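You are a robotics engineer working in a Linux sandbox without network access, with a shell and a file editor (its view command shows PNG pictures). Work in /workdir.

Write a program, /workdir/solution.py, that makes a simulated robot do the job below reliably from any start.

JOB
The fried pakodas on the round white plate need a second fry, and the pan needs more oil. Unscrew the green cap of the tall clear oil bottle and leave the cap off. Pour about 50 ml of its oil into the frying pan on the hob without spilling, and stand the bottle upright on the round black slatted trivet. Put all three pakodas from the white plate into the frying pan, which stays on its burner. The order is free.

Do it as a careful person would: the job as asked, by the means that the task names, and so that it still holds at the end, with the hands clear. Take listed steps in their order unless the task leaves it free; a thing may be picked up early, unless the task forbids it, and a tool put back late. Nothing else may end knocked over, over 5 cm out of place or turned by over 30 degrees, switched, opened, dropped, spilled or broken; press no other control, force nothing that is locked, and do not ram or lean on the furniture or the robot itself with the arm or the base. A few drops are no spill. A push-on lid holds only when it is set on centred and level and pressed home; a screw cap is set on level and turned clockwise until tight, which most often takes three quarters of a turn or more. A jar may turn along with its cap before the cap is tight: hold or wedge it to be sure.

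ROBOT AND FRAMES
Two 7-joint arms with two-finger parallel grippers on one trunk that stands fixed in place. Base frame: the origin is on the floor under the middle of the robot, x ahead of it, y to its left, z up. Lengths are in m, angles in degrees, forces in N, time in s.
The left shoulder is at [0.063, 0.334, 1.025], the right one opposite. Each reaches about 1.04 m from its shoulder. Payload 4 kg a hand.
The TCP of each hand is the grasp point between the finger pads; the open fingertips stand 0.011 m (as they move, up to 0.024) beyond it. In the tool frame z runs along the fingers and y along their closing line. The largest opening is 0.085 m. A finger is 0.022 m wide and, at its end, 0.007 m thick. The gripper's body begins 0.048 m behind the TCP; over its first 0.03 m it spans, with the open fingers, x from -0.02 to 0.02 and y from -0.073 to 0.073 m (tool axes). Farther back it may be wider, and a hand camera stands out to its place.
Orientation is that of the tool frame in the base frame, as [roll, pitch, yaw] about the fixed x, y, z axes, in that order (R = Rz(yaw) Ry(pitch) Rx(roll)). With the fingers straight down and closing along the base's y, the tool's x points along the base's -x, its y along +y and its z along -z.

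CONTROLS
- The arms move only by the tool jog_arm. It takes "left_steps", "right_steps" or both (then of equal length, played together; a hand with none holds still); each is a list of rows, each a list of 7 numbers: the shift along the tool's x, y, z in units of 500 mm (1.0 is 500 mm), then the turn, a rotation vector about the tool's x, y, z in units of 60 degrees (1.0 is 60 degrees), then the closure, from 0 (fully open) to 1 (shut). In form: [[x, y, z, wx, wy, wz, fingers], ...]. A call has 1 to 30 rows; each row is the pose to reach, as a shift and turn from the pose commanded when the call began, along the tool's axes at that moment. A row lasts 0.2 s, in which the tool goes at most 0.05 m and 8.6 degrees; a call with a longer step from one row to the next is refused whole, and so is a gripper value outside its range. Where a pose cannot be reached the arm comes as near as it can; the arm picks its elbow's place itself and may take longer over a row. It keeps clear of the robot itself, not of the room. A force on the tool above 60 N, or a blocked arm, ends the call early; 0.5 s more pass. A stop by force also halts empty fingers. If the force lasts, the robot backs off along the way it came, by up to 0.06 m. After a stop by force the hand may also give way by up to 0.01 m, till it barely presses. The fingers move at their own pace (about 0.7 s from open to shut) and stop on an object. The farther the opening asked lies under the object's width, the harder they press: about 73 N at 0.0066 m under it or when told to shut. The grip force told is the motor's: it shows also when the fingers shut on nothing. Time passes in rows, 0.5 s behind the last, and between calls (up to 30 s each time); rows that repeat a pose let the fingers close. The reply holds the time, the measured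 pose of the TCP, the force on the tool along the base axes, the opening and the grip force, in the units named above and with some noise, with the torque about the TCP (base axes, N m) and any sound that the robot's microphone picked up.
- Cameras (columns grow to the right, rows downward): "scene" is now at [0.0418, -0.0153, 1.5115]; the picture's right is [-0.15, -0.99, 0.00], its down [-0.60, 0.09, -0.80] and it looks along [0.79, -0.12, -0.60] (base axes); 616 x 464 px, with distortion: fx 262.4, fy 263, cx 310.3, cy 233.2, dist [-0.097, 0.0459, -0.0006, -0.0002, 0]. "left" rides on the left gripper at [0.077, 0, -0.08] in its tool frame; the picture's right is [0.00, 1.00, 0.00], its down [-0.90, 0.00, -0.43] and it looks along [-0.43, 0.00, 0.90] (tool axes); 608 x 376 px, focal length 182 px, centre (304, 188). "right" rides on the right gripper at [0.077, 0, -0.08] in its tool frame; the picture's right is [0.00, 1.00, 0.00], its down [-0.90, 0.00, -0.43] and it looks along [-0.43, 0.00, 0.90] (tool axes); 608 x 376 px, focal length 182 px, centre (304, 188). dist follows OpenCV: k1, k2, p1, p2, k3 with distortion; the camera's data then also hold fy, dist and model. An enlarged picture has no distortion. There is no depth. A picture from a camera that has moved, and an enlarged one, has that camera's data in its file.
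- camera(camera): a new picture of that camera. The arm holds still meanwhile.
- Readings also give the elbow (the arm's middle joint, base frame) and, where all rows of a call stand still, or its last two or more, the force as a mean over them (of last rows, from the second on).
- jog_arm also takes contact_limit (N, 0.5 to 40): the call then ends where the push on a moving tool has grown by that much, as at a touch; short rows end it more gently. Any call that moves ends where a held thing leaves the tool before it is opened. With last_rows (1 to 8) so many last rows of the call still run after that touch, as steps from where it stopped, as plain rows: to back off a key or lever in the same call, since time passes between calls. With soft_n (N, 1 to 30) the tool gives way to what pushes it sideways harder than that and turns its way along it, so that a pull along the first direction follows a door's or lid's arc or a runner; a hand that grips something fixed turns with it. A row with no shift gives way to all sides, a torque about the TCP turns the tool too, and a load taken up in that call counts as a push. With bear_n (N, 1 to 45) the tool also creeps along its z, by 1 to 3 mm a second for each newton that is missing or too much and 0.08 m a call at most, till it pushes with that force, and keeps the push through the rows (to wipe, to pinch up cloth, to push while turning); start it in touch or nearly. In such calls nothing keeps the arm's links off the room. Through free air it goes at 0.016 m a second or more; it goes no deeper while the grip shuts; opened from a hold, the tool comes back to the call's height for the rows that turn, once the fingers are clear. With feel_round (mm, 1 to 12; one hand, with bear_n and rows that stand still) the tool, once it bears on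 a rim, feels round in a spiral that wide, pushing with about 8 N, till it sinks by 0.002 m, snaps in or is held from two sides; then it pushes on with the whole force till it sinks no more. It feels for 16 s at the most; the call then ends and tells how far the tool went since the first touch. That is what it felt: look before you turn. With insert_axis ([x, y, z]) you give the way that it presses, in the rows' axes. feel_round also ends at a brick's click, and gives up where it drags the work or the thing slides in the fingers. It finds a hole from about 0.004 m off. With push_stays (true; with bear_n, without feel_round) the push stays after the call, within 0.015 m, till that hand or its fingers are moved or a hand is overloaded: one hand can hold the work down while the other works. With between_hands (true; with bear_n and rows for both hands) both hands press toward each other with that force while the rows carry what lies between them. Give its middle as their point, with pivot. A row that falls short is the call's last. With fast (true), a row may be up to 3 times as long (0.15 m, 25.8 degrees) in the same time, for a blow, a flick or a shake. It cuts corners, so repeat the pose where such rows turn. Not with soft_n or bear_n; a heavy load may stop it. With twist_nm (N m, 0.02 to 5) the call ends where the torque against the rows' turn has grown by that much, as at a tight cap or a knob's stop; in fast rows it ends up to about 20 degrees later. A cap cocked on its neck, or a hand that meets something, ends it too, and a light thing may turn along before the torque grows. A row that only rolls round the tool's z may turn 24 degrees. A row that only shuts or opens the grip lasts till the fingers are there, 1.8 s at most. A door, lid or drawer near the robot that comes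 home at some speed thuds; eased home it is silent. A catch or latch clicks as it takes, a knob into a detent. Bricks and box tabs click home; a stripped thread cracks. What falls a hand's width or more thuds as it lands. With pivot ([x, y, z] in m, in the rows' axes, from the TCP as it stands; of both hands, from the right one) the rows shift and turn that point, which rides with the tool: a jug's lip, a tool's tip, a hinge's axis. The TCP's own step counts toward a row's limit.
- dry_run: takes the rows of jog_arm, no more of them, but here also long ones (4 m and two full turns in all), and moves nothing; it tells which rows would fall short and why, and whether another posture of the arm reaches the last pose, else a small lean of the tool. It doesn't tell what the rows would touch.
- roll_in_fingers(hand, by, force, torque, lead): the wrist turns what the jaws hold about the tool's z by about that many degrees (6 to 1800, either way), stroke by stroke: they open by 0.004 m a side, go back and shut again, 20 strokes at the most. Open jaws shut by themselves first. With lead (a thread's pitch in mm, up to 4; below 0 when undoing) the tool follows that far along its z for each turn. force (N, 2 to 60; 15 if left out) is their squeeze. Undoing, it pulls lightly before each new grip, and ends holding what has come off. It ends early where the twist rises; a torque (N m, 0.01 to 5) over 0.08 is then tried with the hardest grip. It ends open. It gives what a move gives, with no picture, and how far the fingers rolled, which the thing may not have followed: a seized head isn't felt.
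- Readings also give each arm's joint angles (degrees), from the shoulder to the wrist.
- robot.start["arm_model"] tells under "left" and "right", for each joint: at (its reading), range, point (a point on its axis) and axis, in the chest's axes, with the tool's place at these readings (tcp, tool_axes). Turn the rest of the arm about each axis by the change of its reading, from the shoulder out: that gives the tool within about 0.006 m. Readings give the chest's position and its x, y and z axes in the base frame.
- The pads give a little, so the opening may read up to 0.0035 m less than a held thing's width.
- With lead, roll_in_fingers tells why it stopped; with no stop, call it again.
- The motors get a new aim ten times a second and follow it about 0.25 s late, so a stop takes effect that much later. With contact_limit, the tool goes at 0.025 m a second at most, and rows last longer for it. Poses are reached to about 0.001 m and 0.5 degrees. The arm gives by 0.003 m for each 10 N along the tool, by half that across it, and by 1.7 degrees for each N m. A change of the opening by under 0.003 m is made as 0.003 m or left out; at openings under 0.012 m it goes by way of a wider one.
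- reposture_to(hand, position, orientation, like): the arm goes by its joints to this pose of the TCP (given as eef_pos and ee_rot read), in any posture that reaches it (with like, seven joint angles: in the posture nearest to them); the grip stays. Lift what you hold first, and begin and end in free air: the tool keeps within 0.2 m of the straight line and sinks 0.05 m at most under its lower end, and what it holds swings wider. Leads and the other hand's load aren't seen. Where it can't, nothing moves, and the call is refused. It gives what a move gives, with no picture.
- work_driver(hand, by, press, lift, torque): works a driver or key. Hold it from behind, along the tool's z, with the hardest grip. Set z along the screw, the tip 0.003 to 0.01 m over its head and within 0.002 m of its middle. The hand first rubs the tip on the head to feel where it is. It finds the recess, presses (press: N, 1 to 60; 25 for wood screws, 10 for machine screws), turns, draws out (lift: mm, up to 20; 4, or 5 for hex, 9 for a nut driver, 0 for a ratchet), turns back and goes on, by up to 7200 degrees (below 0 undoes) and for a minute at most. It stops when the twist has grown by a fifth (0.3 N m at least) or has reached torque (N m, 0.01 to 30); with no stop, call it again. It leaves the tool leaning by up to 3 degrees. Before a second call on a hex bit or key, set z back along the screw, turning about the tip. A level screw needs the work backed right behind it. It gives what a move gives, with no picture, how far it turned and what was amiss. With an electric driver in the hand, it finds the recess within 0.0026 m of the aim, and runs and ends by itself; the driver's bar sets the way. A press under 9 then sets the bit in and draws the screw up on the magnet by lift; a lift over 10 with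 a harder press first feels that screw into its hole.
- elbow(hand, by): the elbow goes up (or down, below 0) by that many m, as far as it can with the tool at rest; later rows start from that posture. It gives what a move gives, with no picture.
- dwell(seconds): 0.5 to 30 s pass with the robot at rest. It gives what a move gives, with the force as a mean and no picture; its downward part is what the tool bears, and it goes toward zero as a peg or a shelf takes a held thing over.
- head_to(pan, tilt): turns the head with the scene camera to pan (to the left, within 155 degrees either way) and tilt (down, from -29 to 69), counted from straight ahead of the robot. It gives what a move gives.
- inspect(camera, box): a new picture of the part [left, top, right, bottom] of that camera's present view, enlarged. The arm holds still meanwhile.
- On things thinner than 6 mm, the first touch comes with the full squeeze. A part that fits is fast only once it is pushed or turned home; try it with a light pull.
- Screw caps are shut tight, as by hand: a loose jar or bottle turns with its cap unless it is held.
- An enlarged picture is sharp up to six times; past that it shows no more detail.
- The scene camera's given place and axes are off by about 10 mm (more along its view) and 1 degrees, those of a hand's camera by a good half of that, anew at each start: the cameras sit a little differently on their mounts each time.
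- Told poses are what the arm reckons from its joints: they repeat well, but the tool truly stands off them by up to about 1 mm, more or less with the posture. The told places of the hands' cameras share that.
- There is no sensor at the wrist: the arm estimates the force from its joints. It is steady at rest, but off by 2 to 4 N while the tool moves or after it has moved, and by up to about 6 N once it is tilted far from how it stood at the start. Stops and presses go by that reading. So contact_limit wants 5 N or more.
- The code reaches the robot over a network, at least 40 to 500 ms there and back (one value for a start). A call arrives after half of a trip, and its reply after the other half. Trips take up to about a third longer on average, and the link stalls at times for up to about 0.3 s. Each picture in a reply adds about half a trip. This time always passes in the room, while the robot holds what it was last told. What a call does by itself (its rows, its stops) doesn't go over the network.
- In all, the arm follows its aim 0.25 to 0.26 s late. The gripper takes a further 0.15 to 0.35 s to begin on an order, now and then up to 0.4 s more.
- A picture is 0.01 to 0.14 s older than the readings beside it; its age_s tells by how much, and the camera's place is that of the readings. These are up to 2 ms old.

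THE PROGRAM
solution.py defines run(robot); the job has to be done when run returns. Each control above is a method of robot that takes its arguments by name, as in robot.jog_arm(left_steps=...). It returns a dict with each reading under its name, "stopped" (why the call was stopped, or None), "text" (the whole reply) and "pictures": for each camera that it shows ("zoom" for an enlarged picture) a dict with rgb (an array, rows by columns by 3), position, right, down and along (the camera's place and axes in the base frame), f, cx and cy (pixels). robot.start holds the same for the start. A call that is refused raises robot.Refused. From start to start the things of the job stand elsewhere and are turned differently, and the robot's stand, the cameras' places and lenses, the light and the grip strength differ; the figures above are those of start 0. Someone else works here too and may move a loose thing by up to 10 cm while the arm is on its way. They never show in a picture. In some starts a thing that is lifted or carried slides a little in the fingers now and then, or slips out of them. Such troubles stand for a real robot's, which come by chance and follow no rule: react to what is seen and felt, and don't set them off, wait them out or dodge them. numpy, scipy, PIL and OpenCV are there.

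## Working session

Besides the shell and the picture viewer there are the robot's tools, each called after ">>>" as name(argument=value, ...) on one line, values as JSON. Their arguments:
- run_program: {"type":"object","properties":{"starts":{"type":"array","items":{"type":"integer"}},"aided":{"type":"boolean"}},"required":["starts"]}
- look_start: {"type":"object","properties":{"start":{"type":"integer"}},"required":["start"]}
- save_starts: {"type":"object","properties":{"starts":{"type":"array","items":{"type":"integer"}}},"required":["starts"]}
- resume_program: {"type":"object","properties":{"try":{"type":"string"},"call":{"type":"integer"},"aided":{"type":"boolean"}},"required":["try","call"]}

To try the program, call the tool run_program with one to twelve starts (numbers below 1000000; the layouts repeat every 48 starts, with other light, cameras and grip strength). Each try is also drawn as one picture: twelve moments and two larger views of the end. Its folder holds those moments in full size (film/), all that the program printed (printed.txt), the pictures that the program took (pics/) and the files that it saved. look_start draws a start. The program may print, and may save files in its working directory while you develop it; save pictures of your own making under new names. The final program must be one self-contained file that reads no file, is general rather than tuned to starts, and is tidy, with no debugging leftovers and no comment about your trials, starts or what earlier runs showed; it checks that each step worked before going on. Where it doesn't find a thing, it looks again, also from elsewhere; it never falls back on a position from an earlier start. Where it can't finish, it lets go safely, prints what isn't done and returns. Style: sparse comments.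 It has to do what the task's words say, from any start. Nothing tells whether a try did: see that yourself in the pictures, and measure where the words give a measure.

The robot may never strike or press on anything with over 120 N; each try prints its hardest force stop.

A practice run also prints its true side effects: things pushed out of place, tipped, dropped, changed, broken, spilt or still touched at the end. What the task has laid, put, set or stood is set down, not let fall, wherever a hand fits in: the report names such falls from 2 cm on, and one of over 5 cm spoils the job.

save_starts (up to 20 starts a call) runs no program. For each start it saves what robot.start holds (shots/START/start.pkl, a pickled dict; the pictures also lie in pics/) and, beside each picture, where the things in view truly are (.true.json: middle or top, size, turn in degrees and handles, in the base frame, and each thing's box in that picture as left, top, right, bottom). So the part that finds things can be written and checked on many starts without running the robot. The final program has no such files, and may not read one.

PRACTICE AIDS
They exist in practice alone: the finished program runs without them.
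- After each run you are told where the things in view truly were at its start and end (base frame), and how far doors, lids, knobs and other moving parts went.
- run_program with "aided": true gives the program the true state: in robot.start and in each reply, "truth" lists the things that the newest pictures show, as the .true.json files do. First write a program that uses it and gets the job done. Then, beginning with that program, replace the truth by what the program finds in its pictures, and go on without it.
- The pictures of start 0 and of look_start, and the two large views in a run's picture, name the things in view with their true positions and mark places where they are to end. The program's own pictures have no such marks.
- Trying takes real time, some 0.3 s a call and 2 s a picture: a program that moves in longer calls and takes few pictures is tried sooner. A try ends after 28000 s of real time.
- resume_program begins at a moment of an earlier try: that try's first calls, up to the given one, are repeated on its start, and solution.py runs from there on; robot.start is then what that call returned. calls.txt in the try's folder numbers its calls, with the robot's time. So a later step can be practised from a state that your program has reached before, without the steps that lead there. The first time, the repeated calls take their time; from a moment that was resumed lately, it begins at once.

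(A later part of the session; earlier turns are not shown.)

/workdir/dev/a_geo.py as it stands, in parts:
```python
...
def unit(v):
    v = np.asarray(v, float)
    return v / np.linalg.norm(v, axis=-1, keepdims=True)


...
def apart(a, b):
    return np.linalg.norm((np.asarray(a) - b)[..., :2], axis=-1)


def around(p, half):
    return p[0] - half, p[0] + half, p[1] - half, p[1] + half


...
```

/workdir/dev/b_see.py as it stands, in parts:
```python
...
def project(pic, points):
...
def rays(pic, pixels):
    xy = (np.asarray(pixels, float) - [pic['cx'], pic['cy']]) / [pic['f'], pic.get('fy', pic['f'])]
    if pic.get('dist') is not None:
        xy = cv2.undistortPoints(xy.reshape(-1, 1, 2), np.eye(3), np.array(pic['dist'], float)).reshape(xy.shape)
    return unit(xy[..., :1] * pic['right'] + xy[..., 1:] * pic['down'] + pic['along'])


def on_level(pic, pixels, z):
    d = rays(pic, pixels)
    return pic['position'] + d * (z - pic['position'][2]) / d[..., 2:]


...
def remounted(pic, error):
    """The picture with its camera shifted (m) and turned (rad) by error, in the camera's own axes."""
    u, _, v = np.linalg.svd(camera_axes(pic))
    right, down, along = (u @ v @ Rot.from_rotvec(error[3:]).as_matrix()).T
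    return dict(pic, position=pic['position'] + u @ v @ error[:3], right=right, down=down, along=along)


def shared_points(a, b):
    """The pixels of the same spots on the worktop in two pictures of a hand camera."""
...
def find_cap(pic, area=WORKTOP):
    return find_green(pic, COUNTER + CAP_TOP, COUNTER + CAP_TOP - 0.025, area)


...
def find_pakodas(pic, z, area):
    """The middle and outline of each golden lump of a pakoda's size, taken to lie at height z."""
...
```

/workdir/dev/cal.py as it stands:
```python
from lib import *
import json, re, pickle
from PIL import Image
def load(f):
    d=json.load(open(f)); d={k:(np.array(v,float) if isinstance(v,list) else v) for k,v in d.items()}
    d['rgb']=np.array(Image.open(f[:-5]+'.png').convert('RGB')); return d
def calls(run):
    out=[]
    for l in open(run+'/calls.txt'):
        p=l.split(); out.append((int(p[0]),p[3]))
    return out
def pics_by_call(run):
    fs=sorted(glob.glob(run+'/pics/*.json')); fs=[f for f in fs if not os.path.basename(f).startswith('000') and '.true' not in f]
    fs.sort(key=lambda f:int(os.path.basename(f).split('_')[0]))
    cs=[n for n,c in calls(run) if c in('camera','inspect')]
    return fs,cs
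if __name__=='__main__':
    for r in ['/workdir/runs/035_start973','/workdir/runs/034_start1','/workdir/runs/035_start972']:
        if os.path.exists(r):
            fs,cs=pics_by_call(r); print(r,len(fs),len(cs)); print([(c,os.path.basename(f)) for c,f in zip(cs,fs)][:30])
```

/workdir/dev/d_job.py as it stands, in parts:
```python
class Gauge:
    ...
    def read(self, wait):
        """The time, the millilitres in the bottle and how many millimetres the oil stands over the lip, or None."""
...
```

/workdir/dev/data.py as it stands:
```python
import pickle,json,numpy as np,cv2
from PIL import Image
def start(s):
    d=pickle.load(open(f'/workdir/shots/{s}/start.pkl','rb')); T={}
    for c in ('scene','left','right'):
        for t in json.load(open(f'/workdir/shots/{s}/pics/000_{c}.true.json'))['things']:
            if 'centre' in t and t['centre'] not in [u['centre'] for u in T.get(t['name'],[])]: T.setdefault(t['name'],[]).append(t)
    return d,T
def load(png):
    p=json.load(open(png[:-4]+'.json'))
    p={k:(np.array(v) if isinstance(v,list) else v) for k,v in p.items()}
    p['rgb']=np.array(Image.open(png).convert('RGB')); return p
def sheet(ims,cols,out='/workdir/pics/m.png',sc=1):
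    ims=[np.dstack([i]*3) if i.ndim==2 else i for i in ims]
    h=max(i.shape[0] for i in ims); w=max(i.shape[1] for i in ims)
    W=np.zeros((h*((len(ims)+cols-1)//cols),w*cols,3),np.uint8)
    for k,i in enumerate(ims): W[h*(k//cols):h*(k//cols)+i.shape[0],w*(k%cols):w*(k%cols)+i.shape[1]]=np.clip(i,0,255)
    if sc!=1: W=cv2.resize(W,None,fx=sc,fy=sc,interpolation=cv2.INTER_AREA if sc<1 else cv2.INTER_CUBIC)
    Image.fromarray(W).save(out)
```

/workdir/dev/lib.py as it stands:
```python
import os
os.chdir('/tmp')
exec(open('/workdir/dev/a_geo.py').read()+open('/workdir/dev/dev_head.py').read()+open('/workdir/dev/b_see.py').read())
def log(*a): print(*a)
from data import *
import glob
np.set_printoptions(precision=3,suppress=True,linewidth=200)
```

```bash
cd /workdir/dev; cat > cal2.py <<'EOF'
from cal import *
def log(*a): pass
import lib; lib.log=log
from multiprocessing import Pool
def one(run):
    try: L=open(run+'/log.txt').read().split('\n')
    except: return []
    fs,cs=pics_by_call(run)
    if len(fs)!=len(cs): return []
    by=dict(zip(cs,fs)); out=[]
    for l in L:
        m=re.match(r'\[(\d+) [\d.]+\] (left|right) mount \[(.*)\]',l)
        if not m: continue
        n,hand,mt=int(m[1]),m[2],np.array(m[3].split(),float)/1000
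        idx=[c for c in cs if c<=n][-5:]
        pics=[load(by[c]) for c in idx]
        pairs=[(i,j,*shared_points(pics[i],pics[j])) for i in range(5) for j in range(i)]
        groups=[];cur=[]
        for l2 in L:
            m2=re.match(r'\[(\d+) [\d.]+\]  (sight|cap|cap down) (None|\[[^\]]*\])',l2)
            if not m2 or (m2[2]=='sight')!=(hand=='left'): continue
            c=int(m2[1])
            if c not in by: continue
            p=load(by[c]); 
            if cur and c-cur[-1][0]>(2 if hand=='left' else 4): groups.append(cur);cur=[]
            if m2[3]=='None':
                if hand=='left' and len(cur)>=2:
                    ref=(cur[0][3]+cur[1][3])/2
                    f=[f for f in find_pakodas(remounted(p,mt),ref[2],around(ref,0.07)) if apart(f[0],ref)<0.025]
                    if not f: continue
                    P=f[0][0]
                else: continue
            else: P=np.array(m2[3][1:-1].split(),float)
            q=remounted(p,mt)
            if hand=='left':
                f=[f for f in find_pakodas(q,P[2],around(P,0.07)) if apart(f[0],P)<0.003]
                if not f: continue
                P=f[0][0]
            else:
                P=find_cap(q,around(P,0.03))
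                if P is None: continue
            p.pop('rgb'); cur.append((c,p,project(q,P),P))
        groups.append(cur)
        for p in pics: p.pop('rgb')
        out.append(dict(run=run,hand=hand,mt=mt,pics=pics,files=[by[c] for c in idx],pairs=pairs,groups=[g for g in groups if len(g)>=3]))
    return out
if __name__=='__main__':
    runs=sorted(glob.glob('/workdir/runs/035_*')+glob.glob('/workdir/runs/034_*')+glob.glob('/workdir/runs/023_*')+glob.glob('/workdir/runs/024_*')+glob.glob('/workdir/runs/025_*')+glob.glob('/workdir/runs/026_*')+glob.glob('/workdir/runs/027_*'))
    with Pool(os.cpu_count()) as P: D=sum(P.map(one,runs),[])
    pickle.dump(D,open('/tmp/cal.pkl','wb'))
    for d in D: print(d['run'][14:],d['hand'],[len(p[2]) for p in d['pairs']],[len(g) for g in d['groups']])
EOF
nproc; time python3 cal2.py | tail -70
```

```text
2
023_start1 left [28, 22, 59, 14, 25, 33, 13, 29, 26, 15] [4]
023_start10 left [61, 24, 62, 27, 35, 43, 20, 28, 33, 13] [4]
023_start15 left [32, 22, 43, 21, 28, 40, 9, 24, 29, 13] [4]
023_start18 left [61, 40, 54, 22, 19, 31, 22, 17, 16, 27] [4]
023_start21 left [62, 36, 52, 32, 28, 40, 17, 22, 9, 19] [4]
023_start24 left [47, 22, 55, 30, 24, 31, 27, 16, 12, 24] [4]
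023_start3 left [30, 26, 50, 16, 16, 37, 21, 16, 16, 15] [4]
023_start33 left [45, 26, 53, 27, 33, 37, 13, 24, 14, 11] [4]
023_start36 left [54, 17, 43, 26, 28, 31, 25, 7, 20, 24] [4]
023_start43 left [53, 26, 58, 24, 32, 40, 32, 22, 19, 16] [4]
023_start5 left [63, 40, 52, 18, 19, 29, 20, 16, 19, 18] [4]
023_start6 left [60, 18, 38, 27, 28, 30, 24, 8, 23, 25] [4]
024_start1 left [32, 26, 58, 18, 26, 40, 14, 30, 20, 24] [3, 3, 3]
024_start10 left [59, 33, 63, 26, 31, 42, 28, 29, 29, 18] [3, 3, 3, 3]
024_start15 left [35, 25, 48, 29, 28, 37, 8, 29, 24, 12] [3, 3, 3]
024_start18 left [74, 35, 47, 22, 26, 36, 24, 20, 15, 29] [3, 3, 3, 3]
024_start21 left [66, 33, 61, 28, 29, 44, 17, 19, 10, 14] [3, 3, 3, 3]
024_start24 left [45, 22, 52, 28, 24, 34, 21, 17, 14, 22] [3, 3]
024_start3 left [26, 21, 51, 11, 13, 37, 21, 14, 14, 19] [3, 3, 3, 3]
024_start33 left [48, 29, 52, 25, 28, 38, 16, 21, 11, 11] [3, 3, 3]
024_start36 left [57, 20, 47, 28, 27, 31, 20, 6, 19, 26] [3, 3, 3, 3]
024_start43 left [48, 20, 53, 31, 26, 37, 25, 26, 18, 23] [3, 3, 3, 3]
024_start5 left [68, 32, 51, 18, 18, 29, 17, 11, 20, 20] [3, 3, 3]
024_start6 left [56, 21, 49, 24, 35, 31, 17, 13, 25, 18] [3, 3, 3, 3]
034_start1 left [40, 33, 56, 21, 29, 42, 14, 28, 17, 13] [4, 4, 4, 4, 4, 4, 4, 4]
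034_start103 left [37, 24, 45, 19, 27, 37, 12, 26, 13, 14] [4, 4, 4, 4, 4, 4, 4, 4, 4]
034_start15 left [36, 20, 38, 25, 28, 39, 10, 32, 24, 14] [4, 4, 4, 4, 4, 4, 4, 4]
034_start21 left [64, 28, 65, 29, 21, 40, 17, 25, 14, 15] [4, 4, 4, 4, 4, 4, 4, 4]
034_start30 left [53, 29, 63, 28, 23, 37, 24, 13, 18, 19] [3, 4, 4, 4, 4, 4, 4, 4, 4]
034_start33 left [50, 24, 40, 26, 33, 43, 18, 26, 12, 10] [4, 4, 4, 4, 4, 4, 4]
034_start36 left [54, 24, 48, 30, 29, 33, 25, 10, 17, 20] [4, 4, 4, 4, 4, 4, 4]
034_start45 left [44, 28, 59, 30, 31, 40, 30, 27, 25, 16] [4, 4, 4, 4, 4, 4, 4, 4]
034_start5 left [64, 30, 48, 19, 16, 26, 20, 12, 21, 17] [4, 4, 4, 4, 4, 4, 4, 4]
034_start6 left [61, 15, 46, 29, 36, 29, 24, 9, 20, 20] [4, 4, 4, 4, 4, 4, 4, 4]
034_start63 left [48, 27, 48, 30, 32, 47, 6, 20, 27, 11] [4, 4, 4, 4, 4, 4, 4, 4]
034_start69 left [68, 16, 53, 26, 22, 34, 18, 28, 11, 15] [4, 4, 4, 4, 4, 4, 4, 4, 4]
035_start960 right [31, 12, 22, 17, 39, 22, 21, 45, 32, 43] [4]
035_start960 left [54, 26, 53, 22, 29, 37, 20, 29, 20, 12] [4, 4, 4]
035_start962 right [50, 10, 30, 42, 58, 30, 23, 63, 19, 66] [4, 4]
035_start962 left [44, 31, 61, 28, 27, 38, 17, 21, 14, 15] [4, 4, 4]
035_start964 right [18, 8, 22, 25, 40, 27, 23, 53, 47, 45] [4]
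035_start964 left [29, 19, 22, 19, 19, 25, 17, 9, 13, 22] [3, 4, 4, 4]
035_start968 right [39, 15, 29, 34, 41, 29, 32, 54, 37, 52] [4]
035_start968 left [55, 24, 43, 24, 29, 39, 17, 24, 18, 9] [4, 4, 4]
035_start969 right [44, 17, 32, 17, 26, 19, 22, 51, 23, 31] [4]
035_start969 left [45, 23, 49, 25, 30, 48, 13, 24, 8, 10] [4, 4, 4]
035_start970 right [52, 16, 31, 36, 42, 15, 30, 60, 45, 58] [4]
035_start970 left [54, 18, 60, 19, 25, 37, 21, 29, 25, 17] [4, 4, 4]
035_start971 right [59, 14, 45, 39, 54, 40, 21, 62, 30, 36] [4]
035_start971 left [61, 28, 43, 34, 34, 38, 23, 7, 36, 23] [4, 4, 4]
035_start972 right [52, 15, 44, 12, 38, 42, 14, 54, 39, 46] [4, 4, 4, 4, 4]
035_start972 left [39, 24, 41, 29, 24, 26, 15, 18, 10, 13] [3, 3, 4, 4]
035_start973 right [52, 10, 27, 21, 41, 40, 14, 49, 24, 51] [4]
035_start973 left [46, 28, 45, 24, 29, 31, 14, 26, 27, 12] [3, 3, 3, 3, 3, 3, 3, 3, 3, 3]
035_start974 right [28, 11, 22, 27, 42, 12, 26, 56, 38, 37] [4]
035_start974 left [61, 35, 51, 18, 15, 28, 24, 19, 20, 27] [4, 4, 4]
035_start976 right [33, 8, 15, 22, 43, 14, 19, 54, 41, 35] [4]
035_start976 left [61, 25, 47, 17, 24, 30, 16, 13, 11, 18] [4, 4, 4, 4]
035_start977 right [44, 9, 33, 31, 57, 27, 16, 52, 8, 48] [4]
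035_start977 left [35, 29, 57, 13, 18, 38, 14, 16, 24, 19] [4, 4, 4]
real	0m41.002s
user	1m4.614s
sys	0m13.429s
```

```bash
cd /workdir/dev; cat > cal3.py <<'EOF'
from lib import *
D=pickle.load(open('/tmp/cal.pkl','rb'))
def solve(d,likely,w=0.3,bound=4,marks=None,wm=0.001):
    pics,pairs=d['pics'],d['pairs']
    def misses(x):
        fixed=[remounted(p,x*likely) for p in pics]
        out=[w*x]
        for i,j,u,v in pairs:
            across=np.cross(fixed[j]['position']-fixed[i]['position'],rays(fixed[i],u))
            out.append(np.sum(unit(across)*rays(fixed[j],v),-1)/0.002)
        if marks:
            for g in marks:
                P=np.array([on_level(remounted(p,x*likely),uv,Q[2]) for c,p,uv,Q in g[:3]])
                out.append(((P-P.mean(0))[:,:2]/wm).ravel())
        return np.concatenate(out)
    x=np.zeros(6)
    for loss in ('soft_l1','cauchy') if not marks else ('soft_l1',):
        r=least_squares(misses,x,loss=loss,bounds=(-bound,bound)); x=r.x
    return x*likely, np.sqrt(np.diag(np.linalg.inv(r.jac.T@r.jac)))*likely
def score(d,m):
    a=[]
    for g in d['groups']:
        P=np.array([on_level(remounted(p,m),uv,Q[2]) for c,p,uv,Q in g])
        a.append([apart(P[0],P[1])/2,apart(P[2],(P[0]+P[1])/2)])
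    return np.median(a,0)*1000
if __name__=='__main__':
    S=[]
    for d in D:
        if not d['groups']: continue
        m1,s1=solve(d,np.r_[0.004,0.004,0.004,[0.007]*3])
        m2,s2=solve(d,np.r_[0.005,0.005,0.01,[0.007]*3],bound=6)
        m3,s3=solve(d,np.r_[0.005,0.005,0.01,[0.007]*3],bound=6,marks=d['groups'][:3],wm=0.0003)
        S.append([score(d,m) for m in (np.zeros(6),m1,m2,m3)])
        print(d['run'][14:],d['hand'][0],(m2*1000).round(1),(s2*1000)[:3].round(1),(m3*1000).round(1),np.round(S[-1],1).ravel())
    print(np.mean(S,0),np.max(S,0))
EOF
time python3 cal3.py
```

```text
023_start1 l [-1.7 -0.5 -9.7 -3.1 -2.3 -7.3] [0.5 3.2 2.7] [-1.  -1.2 -9.6 -5.  -3.9 -7.8] [4.7 1.3 0.7 0.7 0.8 0.7 0.3 0.4]
023_start10 l [ 4.1  4.6 -5.6 -0.5 -6.  -2.8] [0.4 2.4 2.2] [ 4.2  4.2 -5.3 -1.2 -6.4 -3.4] [3.1 6.6 0.2 0.6 0.2 0.7 0.2 0.5]
023_start15 l [-1.1 -2.8 -5.7 12.6 -0.  -2. ] [0.4 3.7 3.2] [-0.7 -1.6 -7.3 11.3 -1.1 -2.3] [6.8 1.9 0.6 3.2 0.5 2.8 0.6 0.9]
023_start18 l [  5.1   0.7  -7.1  -6.1 -10.2   0.9] [0.4 2.6 2. ] [  5.1   0.4  -7.4  -7.  -10.4   1. ] [3.8 4.1 0.3 0.4 0.4 0.4 0.2 0.4]
023_start21 l [ 0.8  3.4 10.3  0.4 -9.5 -0.4] [0.3 2.4 2.4] [ 0.5  4.1  8.8  0.2 -8.9  0. ] [7.3 4.5 0.7 1.5 0.7 1.6 0.6 0.6]
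023_start24 l [-9.8 -4.9  7.1 11.5  0.3  4.9] [0.3 2.8 2.3] [-9.5 -3.2  5.7 10.8  0.   4.7] [ 9.6 11.7  0.9  2.2  1.   2.5  0.3  0.4]
023_start3 l [-1.6 -1.8 16.9 -4.  -0.9 -0.2] [0.4 3.  3. ] [-1.6  0.5 14.2 -5.1 -1.  -1.2] [7.7 1.9 0.1 2.5 0.5 3.7 0.4 0.5]
023_start33 l [ 7.4  5.8 12.8  0.9 -6.8 -8. ] [0.4 3.1 3.2] [ 7.3  4.8 13.2  0.4 -6.7 -7.6] [12.3  8.7  0.9  1.3  0.8  1.1  0.4  0.8]
023_start36 l [  0.2 -10.1   7.7  -9.2  -0.6  -1.2] [0.3 2.7 2.2] [-0.  -8.6  7.3 -9.2  0.1 -1.7] [ 3.5 10.3  1.   1.5  1.2  1.9  0.2  0.2]
023_start43 l [  0.3  -8.5 -13.2   5.4   1.8  11.1] [0.3 2.6 2. ] [  0.2  -3.6 -17.1   5.    2.1  10.2] [10.7  2.5  3.2  6.6  3.1  6.5  0.3  0.1]
023_start5 l [ 1.6  5.  -2.3  2.9 -8.   6.8] [0.3 2.1 1.9] [ 1.8  3.3 -1.   2.7 -8.5  7.3] [2.1 3.7 1.1 1.9 1.1 2.  0.3 0.2]
023_start6 l [ 4.9 -7.3  0.3  7.2  5.2  5.3] [0.3 2.2 1.8] [ 4.8 -4.3 -2.   7.2  5.1  4.9] [8.4 8.  1.8 3.9 1.8 4.  0.2 0.1]
024_start1 l [-1.  -3.1 -5.7  0.3 -4.  -5.1] [0.5 3.  2.4] [-0.8 -1.2 -8.7 -3.3 -4.8 -5.7] [4.8 1.5 0.9 3.9 0.8 3.8 0.3 0.7]
024_start10 l [ 4.   3.6 -4.9 -2.7 -6.3 -2. ] [0.4 2.2 1.9] [ 4.3  4.  -6.1 -4.1 -7.  -2.4] [3.2 6.8 0.1 1.2 0.1 1.1 0.2 0.3]
024_start15 l [-1.1 -4.  -5.3 11.3 -0.3 -1.7] [0.6 3.6 3.1] [-0.4 -1.7 -8.6  8.5 -1.8 -2.3] [6.8 1.7 1.1 4.6 1.  4.4 0.4 0.7]
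024_start18 l [  5.2  -0.1  -6.5  -6.  -10.3   0.4] [0.4 2.3 1.9] [  5.1   0.6  -7.8  -7.2 -10.1   0.2] [3.7 4.4 0.3 1.6 0.3 1.5 0.2 0.4]
024_start21 l [ 0.5  2.7  9.8 -0.2 -8.9 -0.8] [0.4 2.8 2.7] [ 0.4  4.   7.2 -1.9 -9.  -0.6] [7.1 4.3 0.2 1.9 0.2 2.1 0.3 0.2]
024_start24 l [-9.2 -3.9  6.7 12.5 -0.5  4.3] [0.3 3.  2.7] [-9.  -3.2  6.  11.9 -0.8  4.2] [ 9.5 12.   0.3  0.7  0.5  1.   0.1  0.3]
024_start3 l [-1.7 -2.7 17.6 -4.4 -0.9 -0.6] [0.5 2.7 2.7] [-1.4  0.3 13.2 -7.3 -1.5 -1.9] [7.6 1.9 0.4 2.7 0.9 4.7 0.1 0.3]
024_start33 l [  7.8   5.   13.1   2.8  -6.9 -10. ] [0.5 2.3 2.4] [  7.7   5.2  13.    2.7  -6.8 -10. ] [12.2  8.5  0.2  0.2  0.2  0.3  0.1  0.3]
024_start36 l [ 0.2 -9.7  7.4 -7.6 -0.6 -0.5] [0.3 3.  2.3] [ 0.1 -8.1  6.6 -7.2 -0.3 -0.8] [3.5 9.6 0.9 1.6 1.1 2.1 0.2 0.3]
024_start43 l [ -0.2  -3.6 -16.9   5.9   2.9  10.4] [0.3 2.5 1.9] [  0.3  -3.5 -17.4   4.3   1.9  10. ] [10.7  2.3  0.9  2.1  0.5  0.9  0.2  0.4]
024_start5 l [ 1.7  4.8 -2.4  2.5 -8.2  6.9] [0.4 2.2 1.9] [ 1.4  3.5 -2.3  1.2 -7.9  7.8] [2.  4.1 1.  1.2 1.1 1.3 0.2 0.1]
024_start6 l [ 4.6 -6.8  0.6  8.3  5.7  6.1] [0.3 2.3 1.9] [ 4.7 -3.9 -1.9  7.7  5.3  5.7] [8.2 7.9 1.7 3.8 1.7 3.9 0.2 0.4]
034_start1 l [-1.3 -2.1 -7.5 -1.6 -3.7 -5.1] [0.5 2.8 2.4] [-0.9 -1.1 -9.3 -3.4 -4.6 -6. ] [4.8 1.2 0.5 2.2 0.4 2.  0.2 0.6]
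034_start103 l [-5.2 -3.4  0.9  3.2 -4.   0.8] [0.5 3.5 3. ] [-5.3  0.9 -4.   2.2 -3.4  0.9] [5.8 5.8 1.6 5.9 1.7 6.  0.3 0.4]
034_start15 l [-0.3 -2.4 -6.8 12.3 -1.7 -1.5] [0.5 2.7 2.3] [-0.5 -1.6 -8.8  9.6 -1.4 -1.3] [6.8 2.  0.4 2.2 0.3 2.1 0.2 0.5]
034_start21 l [ 0.4  4.7  7.7 -1.2 -9.  -0.1] [0.3 2.2 2.2] [ 0.4  3.9  7.5 -1.7 -8.9  0. ] [7.2 4.1 0.9 0.8 0.9 0.7 0.2 0.3]
034_start30 l [ 2.6 -3.4  2.6 -7.1 -6.4  3.8] [0.4 2.6 2.4] [ 2.9 -1.9  1.4 -7.3 -7.   3.1] [2.2 2.3 0.8 1.9 0.9 2.1 0.1 0.2]
034_start33 l [ 7.3  5.8 11.5  1.2 -6.4 -7.8] [0.5 2.7 2.7] [ 7.6  4.9 13.   1.5 -7.2 -8.1] [12.3  8.4  0.4  1.3  0.4  1.1  0.1  0.3]
034_start36 l [ 0.2 -9.2  8.5 -7.4 -0.4 -1.5] [0.3 2.7 2.2] [ 0.1 -8.5  7.3 -8.1 -0.4 -1.1] [ 3.6 10.2  0.1  1.   0.2  1.3  0.2  0.4]
034_start45 l [  2.   -4.5 -10.8  -6.    0.5   4.1] [0.3 2.3 1.9] [  2.1  -4.  -11.3  -6.6   0.5   3.7] [7.4 2.6 0.5 1.3 0.4 1.2 0.1 0.5]
034_start5 l [ 1.7  3.5 -1.6  1.1 -8.2  7.1] [0.4 2.3 2.1] [ 1.4  3.2 -2.   0.8 -7.8  7.9] [2.  4.2 0.5 0.5 0.6 0.5 0.2 0.5]
034_start6 l [ 4.4 -9.1  1.3  7.4  6.   6.1] [0.3 2.4 2. ] [ 4.6 -4.1 -2.1  7.8  5.5  5.2] [8.2 8.  3.2 6.2 3.2 6.3 0.2 0.4]
034_start63 l [ 2.1 -6.   2.4  5.2  7.3  2.2] [0.4 3.8 3.7] [ 2.2 -2.1 -2.2  4.5  6.8  2.3] [5.  4.1 1.5 5.2 1.7 5.7 0.2 0.5]
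034_start69 l [-2.7  6.1  7.  -9.3 -7.3 -2.7] [0.4 2.1 2.1] [-3.1  6.8  5.3 -9.9 -6.6 -2.5] [10.8  9.7  0.4  1.1  0.4  1.2  0.3  0.4]
035_start960 r [ 0.5  0.5  1.4  4.7 -4.5 -0.3] [0.5 1.9 1.8] [ 0.4 -1.3  2.9  4.2 -4.4 -0.1] [2.6 2.2 2.2 1.8 2.1 1.8 0.1 0.3]
035_start960 l [ 3.3 -4.9 -5.5 -7.6  1.8 -6.2] [0.4 3.2 2.7] [ 3.3 -1.6 -8.7 -9.2  1.4 -6.7] [4.6 3.6 2.1 4.9 2.  4.8 0.1 0.4]
035_start962 r [  0.4  -4.5  -3.   -3.1   6.6 -14.3] [0.4 2.3 1.9] [  0.5  -4.9  -2.9  -3.7   6.3 -14.2] [5.  5.  0.3 0.5 0.3 0.5 0.1 0.2]
035_start962 l [-5.3 -3.8  4.   5.2  8.1 -8.5] [0.3 2.5 2.3] [-5.2 -3.   3.4  4.2  7.8 -7.7] [5.2 6.3 0.6 1.  0.7 1.2 0.1 0.6]
035_start964 r [-5.4  5.1  2.   1.5 -8.6 13.7] [0.4 1.5 1.6] [-5.2  3.4  3.4  0.7 -9.1 14. ] [7.7 7.7 1.9 1.9 1.9 1.9 0.  0.4]
035_start964 l [  2.1  -2.7  -1.6 -10.8  12.5  -4.4] [0.5 3.7 3. ] [  2.1   1.3  -5.1 -12.4  12.4  -5.1] [3.6 5.7 2.3 5.1 2.3 5.1 0.1 0.6]
035_start968 r [-0.3  4.7 10.2 -6.  12.9  2.1] [0.3 1.6 1.7] [-0.4  4.8  9.8 -6.5 13.2  2.4] [6.3 6.  0.3 0.1 0.4 0.  0.2 0.2]
035_start968 l [ -0.1   4.6  -3.1 -14.5  -3.7   7.1] [0.4 2.4 2.2] [  0.1   4.   -2.9 -15.2  -4.4   6.7] [4.5 7.3 0.5 0.8 0.5 0.9 0.3 0.6]
035_start969 r [ 2.  -9.8 -1.7  0.6 -3.7 -0. ] [0.5 2.8 2.1] [ 1.9 -8.6 -2.9 -0.1 -3.7 -0.2] [9.7 9.6 1.8 1.4 1.8 1.5 0.1 0.2]
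035_start969 l [-6.   5.1 11.6  3.9 -1.1 -3.2] [0.4 2.4 2.5] [-5.7  7.   8.7  3.2 -1.6 -3.5] [11.6  9.   0.4  2.5  0.5  2.6  0.1  0.1]
035_start970 r [-1.  -0.4  3.   6.1 -0.4 -2.9] [0.4 1.7 1.6] [-0.9  0.7  1.9  5.9 -0.7 -2.9] [1.  0.9 1.3 1.2 1.4 1.3 0.1 0.2]
035_start970 l [  4.5  -1.9 -12.9   2.8  -4.1   3.9] [0.5 2.3 1.7] [  4.4  -1.6 -13.7   1.6  -4.1   3.7] [8.  3.6 0.4 1.  0.3 0.9 0.3 0.2]
035_start971 r [ 1.5 -0.7  6.   4.  -6.9  3.4] [0.3 2.1 2.1] [ 1.4 -0.7  5.7  3.4 -6.8  3.6] [2.  1.8 0.1 0.2 0.2 0.3 0.  0.1]
035_start971 l [ 5.5  2.2 -5.9 -8.5 -1.8  0.7] [0.3 2.5 1.9] [ 5.8  2.8 -6.6 -8.4 -2.4  0.4] [5.4 7.8 0.3 1.3 0.3 1.1 0.2 0.4]
035_start972 r [ -5.6   9.  -25.4  -1.2  -8.2  -9.7] [0.3 2.  1.7] [ -5.7   4.7 -22.3  -2.6  -8.4  -9. ] [8.8 8.1 6.9 6.6 4.8 4.2 0.1 0.4]
035_start972 l [-3.1  0.  -1.1 -5.  -1.4  0.8] [0.3 2.5 2.3] [-2.8 -1.  -1.  -6.6 -2.4  0.9] [2.8 3.  0.8 0.9 0.9 0.9 0.2 0.3]
035_start973 r [-5.4 -5.8  9.4 -6.3  1.6 -0.5] [0.4 2.5 2.3] [-5.4 -2.2  5.9 -6.3  1.9 -0.6] [5.7 5.6 4.2 4.2 4.5 4.5 0.1 0.2]
035_start973 l [ -0.7 -15.5   3.9   8.3  -0.4   2.8] [0.4 3.6 3.2] [-0.7 -7.2 -3.2  8.1 -0.3  2.7] [ 9.3  8.1  4.6 12.3  4.8 12.7  0.1  1.5]
035_start974 r [ 0.6 -1.   4.9  1.3  5.   3.8] [0.5 2.  1.9] [ 0.8 -1.6  5.5  1.8  4.8  3.5] [3.1 3.  0.9 0.8 0.8 0.7 0.1 0.1]
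035_start974 l [-0.2 -0.3 -6.  12.3 -2.8  5.9] [0.3 2.5 2. ] [-0.2 -4.4 -3.4 11.6 -3.3  6.8] [7.3 6.6 2.6 5.  2.7 5.1 0.2 0.2]
035_start976 r [-0.1 -8.9 -3.2 -6.8  1.8  6. ] [0.6 2.5 2. ] [ 0.2 -5.7 -5.8 -6.5  1.3  5.5] [4.6 4.7 4.1 3.8 4.1 3.8 0.2 0.3]
035_start976 l [0.2 3.6 5.8 6.2 9.5 8.1] [0.4 2.8 2.6] [0.  6.8 2.4 5.3 9.8 8. ] [6.5 6.8 1.3 3.9 1.3 4.  0.1 0.3]
035_start977 r [-4.4 -4.7 -1.8  0.8 -1.3  0.6] [0.4 3.4 2.7] [-4.6 -4.2 -2.6  0.3 -1.   0.8] [6.6 6.3 0.8 0.9 0.8 0.9 0.  0.1]
035_start977 l [ 1.9 -2.7  7.   7.2  3.8  4.9] [0.4 4.3 4. ] [1.9 3.  1.3 6.3 3.7 4.2] [3.6 3.3 2.2 6.7 2.5 7.6 0.2 0.5]
[[6.181 5.416]
 [1.222 2.507]
 [1.227 2.559]
 [0.195 0.379]] [[12.334 11.975]
 [ 6.887 12.251]
 [ 4.822 12.668]
 [ 0.561  1.5  ]]
real	0m11.475s
user	0m11.585s
sys	0m0.064s
```

```bash
cd /workdir/dev; cat > cal4.py <<'EOF'
from cal3 import *
from cal import load, pics_by_call
S=[]
for d in D:
    if d['hand']!='left' or not d['groups'] or '023' in d['run']: continue
    fs,cs=pics_by_call(d['run']); k=fs.index(d['files'][-1])
    pics=[load(f) for f in d['files']]+[load(fs[k+1])]
    e=dict(d,pics=pics,pairs=d['pairs']+[(5,j,*shared_points(pics[5],pics[j])) for j in range(5)])
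    L=np.r_[0.005,0.005,0.01,[0.007]*3]
    m2,s2=solve(d,L,bound=6); m3,s3=solve(e,L,bound=6)
    S.append([score(d,m) for m in (m2,m3)])
    print(d['run'][14:],[len(p[2]) for p in e['pairs'][10:]],(m3*1000).round(1),(s3*1000)[:3].round(1),np.round(S[-1],1).ravel())
print(np.mean(S,0),np.max(S,0))
EOF
time python3 cal4.py | tail -40
```

```text
024_start1 [17, 20, 40, 28, 10] [-0.5 -1.  -8.   0.  -4.7 -5.6] [0.4 1.  0.8] [0.8 3.8 0.4 1.2]
024_start10 [21, 23, 49, 40, 4] [ 4.   2.9 -4.1 -1.9 -6.  -1.7] [0.3 0.7 0.7] [0.1 1.1 0.3 2. ]
024_start15 [27, 43, 40, 30, 8] [-0.5 -2.5 -6.1 11.7 -1.6 -1.9] [0.4 0.9 0.9] [1.  4.4 0.2 2.6]
024_start18 [32, 27, 30, 18, 22] [ 5.  -0.7 -6.3 -5.8 -9.9  0.8] [0.3 0.7 0.4] [0.3 1.5 0.7 2.2]
024_start21 [27, 47, 53, 16, 11] [ 0.1  3.   8.5 -1.2 -8.1 -1. ] [0.3 0.6 0.7] [0.2 2.1 0.3 1.6]
024_start24 [18, 20, 39, 14, 12] [-9.2 -3.6  6.3 11.9 -0.5  4.2] [0.3 0.8 0.6] [0.5 1.  0.3 0.6]
024_start3 [18, 25, 32, 22, 8] [-2.  -0.5 15.2 -3.9 -0.  -0.9] [0.3 0.9 0.8] [0.9 4.7 0.4 2. ]
024_start33 [23, 34, 41, 33, 1] [  7.7   6.1  12.5   3.4  -6.8 -10. ] [0.3 0.8 1.1] [0.2 0.3 0.5 1. ]
024_start36 [29, 33, 33, 13, 35] [ 0.4 -8.5  6.8 -7.5 -0.7 -1.3] [0.3 0.6 0.4] [1.1 2.1 0.4 0.5]
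024_start43 [21, 8, 26, 28, 18] [ -0.2  -3.7 -16.5   5.5   2.8  10.9] [0.3 0.7 0.4] [0.5 0.9 0.5 1. ]
024_start5 [22, 31, 36, 20, 30] [ 1.9  3.1 -1.8  1.6 -8.5  7. ] [0.3 0.6 0.4] [1.1 1.3 0.5 0.7]
024_start6 [34, 26, 34, 14, 49] [ 4.5 -4.3 -1.7  7.4  5.9  5.7] [0.3 0.6 0.3] [1.7 3.9 0.3 0.7]
034_start1 [22, 18, 38, 29, 15] [-0.6 -1.4 -8.8 -2.4 -4.8 -6.2] [0.3 0.9 0.6] [0.4 2.  0.2 0.8]
034_start103 [20, 43, 34, 20, 3] [-5.5  0.9 -2.1  4.7 -3.   1.1] [0.4 0.9 1. ] [1.7 6.  0.7 1.1]
034_start15 [28, 39, 45, 33, 12] [-0.7 -2.8 -6.2 12.  -1.1 -1. ] [0.4 0.9 0.8] [0.3 2.1 0.3 2.6]
034_start21 [32, 44, 52, 19, 14] [ 0.5  3.8  8.5 -0.2 -9.  -0.6] [0.3 0.6 0.6] [0.9 0.7 0.4 0.6]
034_start30 [17, 18, 20, 25, 15] [ 2.7 -2.   1.2 -6.7 -6.6  3.3] [0.3 0.7 0.5] [0.9 2.1 0.3 0.4]
034_start33 [19, 33, 35, 41, 0] [ 7.2  5.4 12.   1.5 -6.2 -7.8] [0.3 0.7 1.1] [0.4 1.1 0.4 0.8]
034_start36 [22, 25, 35, 10, 27] [ 0.2 -7.9  7.6 -6.4 -0.3 -1.8] [0.3 0.6 0.4] [0.2 1.3 0.5 0.4]
034_start45 [12, 10, 18, 19, 12] [  2.   -4.7 -10.6  -6.2   0.5   4.3] [0.3 0.8 0.5] [0.4 1.2 0.5 1.4]
034_start5 [30, 26, 48, 11, 34] [ 2.   2.7 -1.1  1.5 -8.6  7. ] [0.3 0.6 0.4] [0.6 0.5 0.5 1.2]
034_start6 [30, 22, 35, 11, 34] [ 4.4 -5.1 -1.9  6.2  6.1  4.8] [0.3 0.6 0.3] [3.2 6.3 0.7 1. ]
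034_start63 [31, 47, 50, 34, 7] [ 2.2 -2.7 -0.5  5.6  6.9  2. ] [0.3 0.8 1. ] [1.7 5.7 0.1 1.5]
034_start69 [33, 43, 40, 19, 11] [-3.3  6.8  6.2 -8.3 -6.  -3.1] [0.3 0.6 0.7] [0.4 1.2 0.4 0.6]
035_start960 [10, 22, 50, 21, 7] [ 3.2 -4.2 -6.6 -9.1  2.  -6.3] [0.3 0.8 0.6] [2.  4.8 1.5 3.5]
035_start962 [12, 13, 40, 19, 3] [-5.3 -3.   3.3  5.3  8.3 -8.2] [0.3 0.9 0.9] [0.7 1.2 0.3 0.6]
035_start964 [9, 5, 18, 16, 13] [  1.9   0.7  -4.3 -10.8  13.   -4.9] [0.4 1.  0.5] [2.3 5.1 0.4 1. ]
035_start968 [8, 20, 35, 29, 2] [ -0.2   3.8  -1.7 -13.7  -3.7   7.7] [0.3 1.  1.2] [0.5 0.9 0.3 1.1]
035_start969 [29, 43, 38, 25, 6] [-5.8  5.7 10.3  2.4 -1.3 -3.2] [0.3 0.8 1.2] [0.5 2.6 0.3 1.6]
035_start970 [20, 16, 51, 30, 4] [  4.1  -1.1 -13.6   2.5  -3.4   4.3] [0.3 0.7 0.6] [0.3 0.9 0.4 0.3]
035_start971 [25, 24, 28, 19, 28] [ 5.7  2.4 -6.4 -8.3 -2.   0.6] [0.3 0.7 0.5] [0.3 1.1 0.3 0.8]
035_start972 [10, 11, 13, 12, 8] [-3.1 -2.1  0.7 -5.3 -1.7  0.9] [0.3 1.  0.7] [0.9 0.9 0.6 1.8]
035_start973 [12, 11, 33, 25, 3] [-0.9 -8.9 -2.1  6.3  0.3  2.3] [0.3 0.9 0.8] [ 4.8 12.7  0.7  3.4]
035_start974 [28, 30, 46, 16, 28] [-0.2 -4.2 -3.5 13.  -3.1  7.1] [0.3 0.6 0.4] [2.7 5.1 0.2 0.2]
035_start976 [20, 28, 30, 17, 24] [-0.1  6.7  2.4  5.6 10.1  7.8] [0.3 0.6 0.4] [1.3 4.  0.1 0.3]
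035_start977 [19, 22, 38, 22, 6] [1.8 0.6 4.  7.8 4.3 4.2] [0.3 0.9 0.8] [2.5 7.6 1.1 3.7]
[[1.063 2.894]
 [0.443 1.302]] [[ 4.775 12.668]
 [ 1.496  3.695]]
real	0m23.858s
user	0m21.730s
sys	0m3.407s
```

```bash
cd /workdir/dev; cat > fe.py <<'EOF'
from cal import *
import lib
T=[start(s)[1] for s in range(48)]
print(sorted(T[0].keys()))
for s in range(48):
    t=T[s]; g=lambda n:(np.round(t[n][0]['centre'][:2],3),t[n][0].get('yaw')) if n in t else None
    hob=[n for n in t if 'hob' in n]
    print(s,g('frying pan'),g(hob[0]) if hob else None,g('trivet'),g('sunflower oil bottle'),g('side plate'))
EOF
python3 fe.py; grep -h "front edge" ../runs/0[23]*/log.txt | wc -l
```

```text
['frying pan', 'lid', 'pakoda', 'side plate', 'sunflower oil bottle', 'trivet']
0 (array([ 0.804, -0.076]), -114.0) None (array([0.517, 0.053]), -98.0) (array([ 0.514, -0.407]), 91.0) (array([0.51, 0.28]), -90.0)
1 (array([ 0.804, -0.126]), -114.0) None (array([ 0.471, -0.018]), -108.0) (array([ 0.449, -0.299]), 147.0) (array([0.51, 0.23]), -90.0)
2 (array([ 0.804, -0.076]), -114.0) None (array([0.518, 0.021]), 90.0) (array([ 0.536, -0.222]), -56.0) (array([0.51, 0.28]), -90.0)
3 (array([ 0.804, -0.126]), -114.0) None (array([ 0.547, -0.062]), -119.0) (array([ 0.415, -0.327]), -111.0) (array([0.51, 0.23]), -90.0)
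4 (array([ 0.854, -0.126]), -114.0) None (array([ 0.536, -0.006]), 69.0) (array([ 0.491, -0.426]), -175.0) (array([0.56, 0.23]), -90.0)
5 (array([ 0.804, -0.176]), -114.0) None None (array([ 0.549, -0.44 ]), 31.0) (array([0.51, 0.18]), -90.0)
6 (array([ 0.854, -0.176]), -114.0) None None (array([ 0.647, -0.511]), -68.0) (array([0.56, 0.18]), -90.0)
7 (array([ 0.754, -0.126]), -114.0) None (array([ 0.483, -0.07 ]), 155.0) (array([ 0.509, -0.381]), 179.0) (array([0.46, 0.23]), -90.0)
8 (array([ 0.804, -0.076]), -114.0) None (array([0.529, 0.012]), 148.0) (array([ 0.408, -0.21 ]), 180.0) (array([0.51, 0.28]), -90.0)
9 (array([ 0.754, -0.126]), -114.0) None (array([ 0.378, -0.055]), -89.0) (array([ 0.524, -0.454]), 141.0) (array([0.46, 0.23]), -90.0)
10 (array([ 0.804, -0.076]), -114.0) None (array([ 0.543, -0.018]), -27.0) (array([ 0.416, -0.265]), -13.0) (array([0.51, 0.28]), -90.0)
11 (array([ 0.854, -0.176]), -114.0) None (array([ 0.577, -0.092]), 4.0) (array([ 0.469, -0.253]), 169.0) (array([0.56, 0.18]), -90.0)
12 (array([ 0.854, -0.076]), -114.0) None (array([0.515, 0.004]), 90.0) (array([ 0.581, -0.372]), 30.0) None
13 (array([ 0.804, -0.076]), -114.0) None (array([0.44 , 0.055]), -97.0) (array([ 0.548, -0.32 ]), -29.0) (array([0.51, 0.28]), -90.0)
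14 (array([ 0.804, -0.176]), -114.0) None (array([ 0.493, -0.213]), 40.0) (array([ 0.48 , -0.468]), 52.0) (array([0.51, 0.18]), -90.0)
15 (array([ 0.754, -0.126]), -114.0) None (array([ 0.438, -0.259]), -110.0) (array([ 0.435, -0.448]), -157.0) (array([0.46, 0.23]), -90.0)
16 (array([ 0.804, -0.176]), -114.0) None (array([ 0.521, -0.036]), -98.0) (array([ 0.468, -0.434]), -114.0) (array([0.51, 0.18]), -90.0)
17 (array([ 0.804, -0.126]), -114.0) None (array([ 0.481, -0.01 ]), -46.0) (array([ 0.511, -0.222]), 108.0) (array([0.51, 0.23]), -90.0)
18 (array([ 0.804, -0.176]), -114.0) None (array([ 0.511, -0.071]), 34.0) (array([ 0.525, -0.524]), 152.0) (array([0.51, 0.18]), -90.0)
19 (array([ 0.854, -0.076]), -114.0) None (array([ 0.484, -0.024]), 84.0) (array([ 0.6  , -0.233]), -120.0) None
20 (array([ 0.854, -0.126]), -114.0) None (array([ 0.555, -0.011]), 17.0) (array([ 0.477, -0.258]), -122.0) (array([0.56, 0.23]), -90.0)
21 (array([ 0.754, -0.176]), -114.0) None (array([ 0.452, -0.158]), -174.0) (array([ 0.346, -0.367]), 167.0) (array([0.46, 0.18]), -90.0)
22 (array([ 0.854, -0.176]), -114.0) None None (array([ 0.566, -0.265]), -39.0) (array([0.56, 0.18]), -90.0)
23 (array([ 0.804, -0.126]), -114.0) None (array([ 0.467, -0.013]), -44.0) (array([ 0.479, -0.41 ]), -164.0) (array([0.51, 0.23]), -90.0)
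24 (array([ 0.854, -0.126]), -114.0) None None (array([ 0.456, -0.384]), 51.0) (array([0.56, 0.23]), -90.0)
25 (array([ 0.804, -0.176]), -114.0) None None (array([ 0.529, -0.461]), -144.0) (array([0.51, 0.18]), -90.0)
26 (array([ 0.854, -0.126]), -114.0) None None (array([ 0.595, -0.348]), 41.0) (array([0.56, 0.23]), -90.0)
27 (array([ 0.804, -0.126]), -114.0) None (array([ 0.502, -0.249]), -172.0) (array([ 0.531, -0.449]), -39.0) (array([0.51, 0.23]), -90.0)
28 (array([ 0.754, -0.076]), -114.0) None (array([ 0.462, -0.038]), -88.0) (array([ 0.399, -0.236]), 64.0) (array([0.46, 0.28]), -90.0)
29 (array([ 0.854, -0.126]), -114.0) None None (array([ 0.536, -0.293]), -97.0) (array([0.56, 0.23]), -90.0)
30 (array([ 0.854, -0.126]), -114.0) None (array([ 0.528, -0.073]), -82.0) (array([ 0.574, -0.466]), -38.0) None
31 (array([ 0.754, -0.126]), -114.0) None (array([ 0.499, -0.009]), -128.0) (array([ 0.513, -0.238]), -144.0) (array([0.46, 0.23]), -90.0)
32 (array([ 0.754, -0.176]), -114.0) None (array([ 0.483, -0.219]), -64.0) (array([ 0.446, -0.529]), -157.0) (array([0.46, 0.18]), -90.0)
33 (array([ 0.754, -0.076]), -114.0) None (array([ 0.476, -0.221]), 21.0) (array([ 0.355, -0.407]), 57.0) (array([0.46, 0.28]), -90.0)
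34 (array([ 0.804, -0.176]), -114.0) None (array([ 0.523, -0.173]), 170.0) (array([ 0.505, -0.45 ]), -98.0) (array([0.51, 0.18]), -90.0)
35 (array([ 0.804, -0.126]), -114.0) None (array([ 0.544, -0.055]), 138.0) (array([ 0.548, -0.304]), 172.0) (array([0.51, 0.23]), -90.0)
36 (array([ 0.854, -0.176]), -114.0) None None (array([ 0.564, -0.453]), -72.0) (array([0.56, 0.18]), -90.0)
37 (array([ 0.754, -0.076]), -114.0) None (array([ 0.458, -0.196]), -127.0) (array([ 0.406, -0.429]), 47.0) (array([0.46, 0.28]), -90.0)
38 (array([ 0.854, -0.126]), -114.0) None (array([ 0.505, -0.086]), -114.0) (array([ 0.569, -0.38 ]), -136.0) (array([0.56, 0.23]), -90.0)
39 (array([ 0.804, -0.126]), -114.0) None (array([ 0.525, -0.036]), -34.0) (array([ 0.402, -0.227]), -111.0) (array([0.51, 0.23]), -90.0)
40 (array([ 0.804, -0.076]), -114.0) None (array([0.447, 0.03 ]), -94.0) (array([ 0.488, -0.265]), 63.0) (array([0.51, 0.28]), -90.0)
41 (array([ 0.854, -0.126]), -114.0) None None (array([ 0.49 , -0.344]), -46.0) (array([0.56, 0.23]), -90.0)
42 (array([ 0.804, -0.176]), -114.0) None (array([ 0.434, -0.068]), -178.0) (array([ 0.5  , -0.472]), -44.0) (array([0.51, 0.18]), -90.0)
43 (array([ 0.854, -0.076]), -114.0) None (array([ 0.54, -0.05]), 175.0) (array([ 0.507, -0.346]), 48.0) None
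44 (array([ 0.804, -0.126]), -114.0) None (array([ 0.449, -0.05 ]), -41.0) (array([ 0.407, -0.449]), 114.0) (array([0.51, 0.23]), -90.0)
45 (array([ 0.854, -0.076]), -114.0) None (array([ 0.538, -0.036]), 107.0) (array([ 0.545, -0.22 ]), 114.0) None
46 (array([ 0.854, -0.076]), -114.0) None (array([0.499, 0.01 ]), 65.0) (array([ 0.459, -0.324]), 83.0) None
47 (array([ 0.804, -0.076]), -114.0) None (array([0.478, 0.047]), 0.0) (array([ 0.438, -0.23 ]), -88.0) (array([0.51, 0.28]), -90.0)
6
```

```bash
cd /workdir; for s in 960 962 964 968 969 970 971 974 976 977; do echo "$s: $(grep 'in pan' runs/035_start$s/log.txt | tail -1 | cut -c1-140) | $(grep ' end ' runs/035_start$s/log.txt | cut -c1-80) | $(grep -c NOT runs/035_start$s/log.txt) | $(cat runs/035_start$s/printed.txt)"; done; ls runs/035_start960/film; grep -h "front edge" runs/0[23]*/log.txt
```

```text
960: [162 271.3] in pan [array([-26.304,  16.194]), array([  9.437, -35.118]), array([34.105, 19.504])] [] | [349 507.7] end True None [0.516 0.056 0.888] | 0 | 
962: [170 310.0] in pan [array([-28.98 ,  17.154]), array([  1.947, -32.139]), array([34.775, 17.65 ])] [] | [420 652.1] end True None [0.516 0.022 0.888] | 0 | 
964: [162 280.9] in pan [array([-23.422,  13.723]), array([ 11.509, -34.383]), array([34.818, 17.247])] [] | [370 540.7] end True None [ 0.534 -0.001  0.888] | 0 | 
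968: [198 327.7] in pan [array([-31.441,  17.741]), array([  7.641, -33.967]), array([26.808, 20.991])] [] | [411 589.5] end True None [0.528 0.012 0.888] | 0 | 
969: [160 298.5] in pan [array([-22.549,  17.185]), array([  4.662, -34.181]), array([32.777, 19.728])] [] | [347 577.0] end True None [ 0.379 -0.054  0.888] | 0 | 
970: [179 312.0] in pan [array([-26.912,  14.873]), array([ 10.148, -35.809]), array([32.273, 21.845])] [] | [395 586.4] end True None [ 0.543 -0.017  0.888] | 0 | 
971: [156 288.9] in pan [array([  8.62 , -36.712]), array([34.296, 18.97 ])] [] | [335 553.5] end True None [ 0.576 -0.092  0.888] | 0 | 
974: [170 323.2] in pan [array([-33.324,  20.047]), array([  6.947, -35.89 ]), array([30.361, 17.251])] [] | [338 590.9] end True None [ 0.493 -0.213  0.888] | 0 | 
976: [140 279.7] in pan [array([-22.501,  17.1  ]), array([  7.187, -35.104]), array([32.886, 16.863])] [] | [331 573.4] end True None [ 0.524 -0.033  0.888] | 0 | 
977: [139 274.8] in pan [array([-19.921,  14.991]), array([ 10.221, -34.772]), array([33.984, 15.945])] [] | [346 591.1] end True None [ 0.481 -0.008  0.888] | 0 | 
00_0s.png
01_28s.png
02_59s.png
03_81s.png
04_110s.png
05_139s.png
06_165s.png
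07_205s.png
08_256s.png
09_345s.png
10_431s.png
11_508s.png
[115 199.5] front edge 0.36500000000000016
[115 231.8] front edge 0.4150000000000002
[117 193.7] front edge 0.36000000000000015
[126 260.8] front edge 0.4100000000000002
[192 339.8] front edge 0.36000000000000015
[143 272.8] front edge 0.7400000000000004
```

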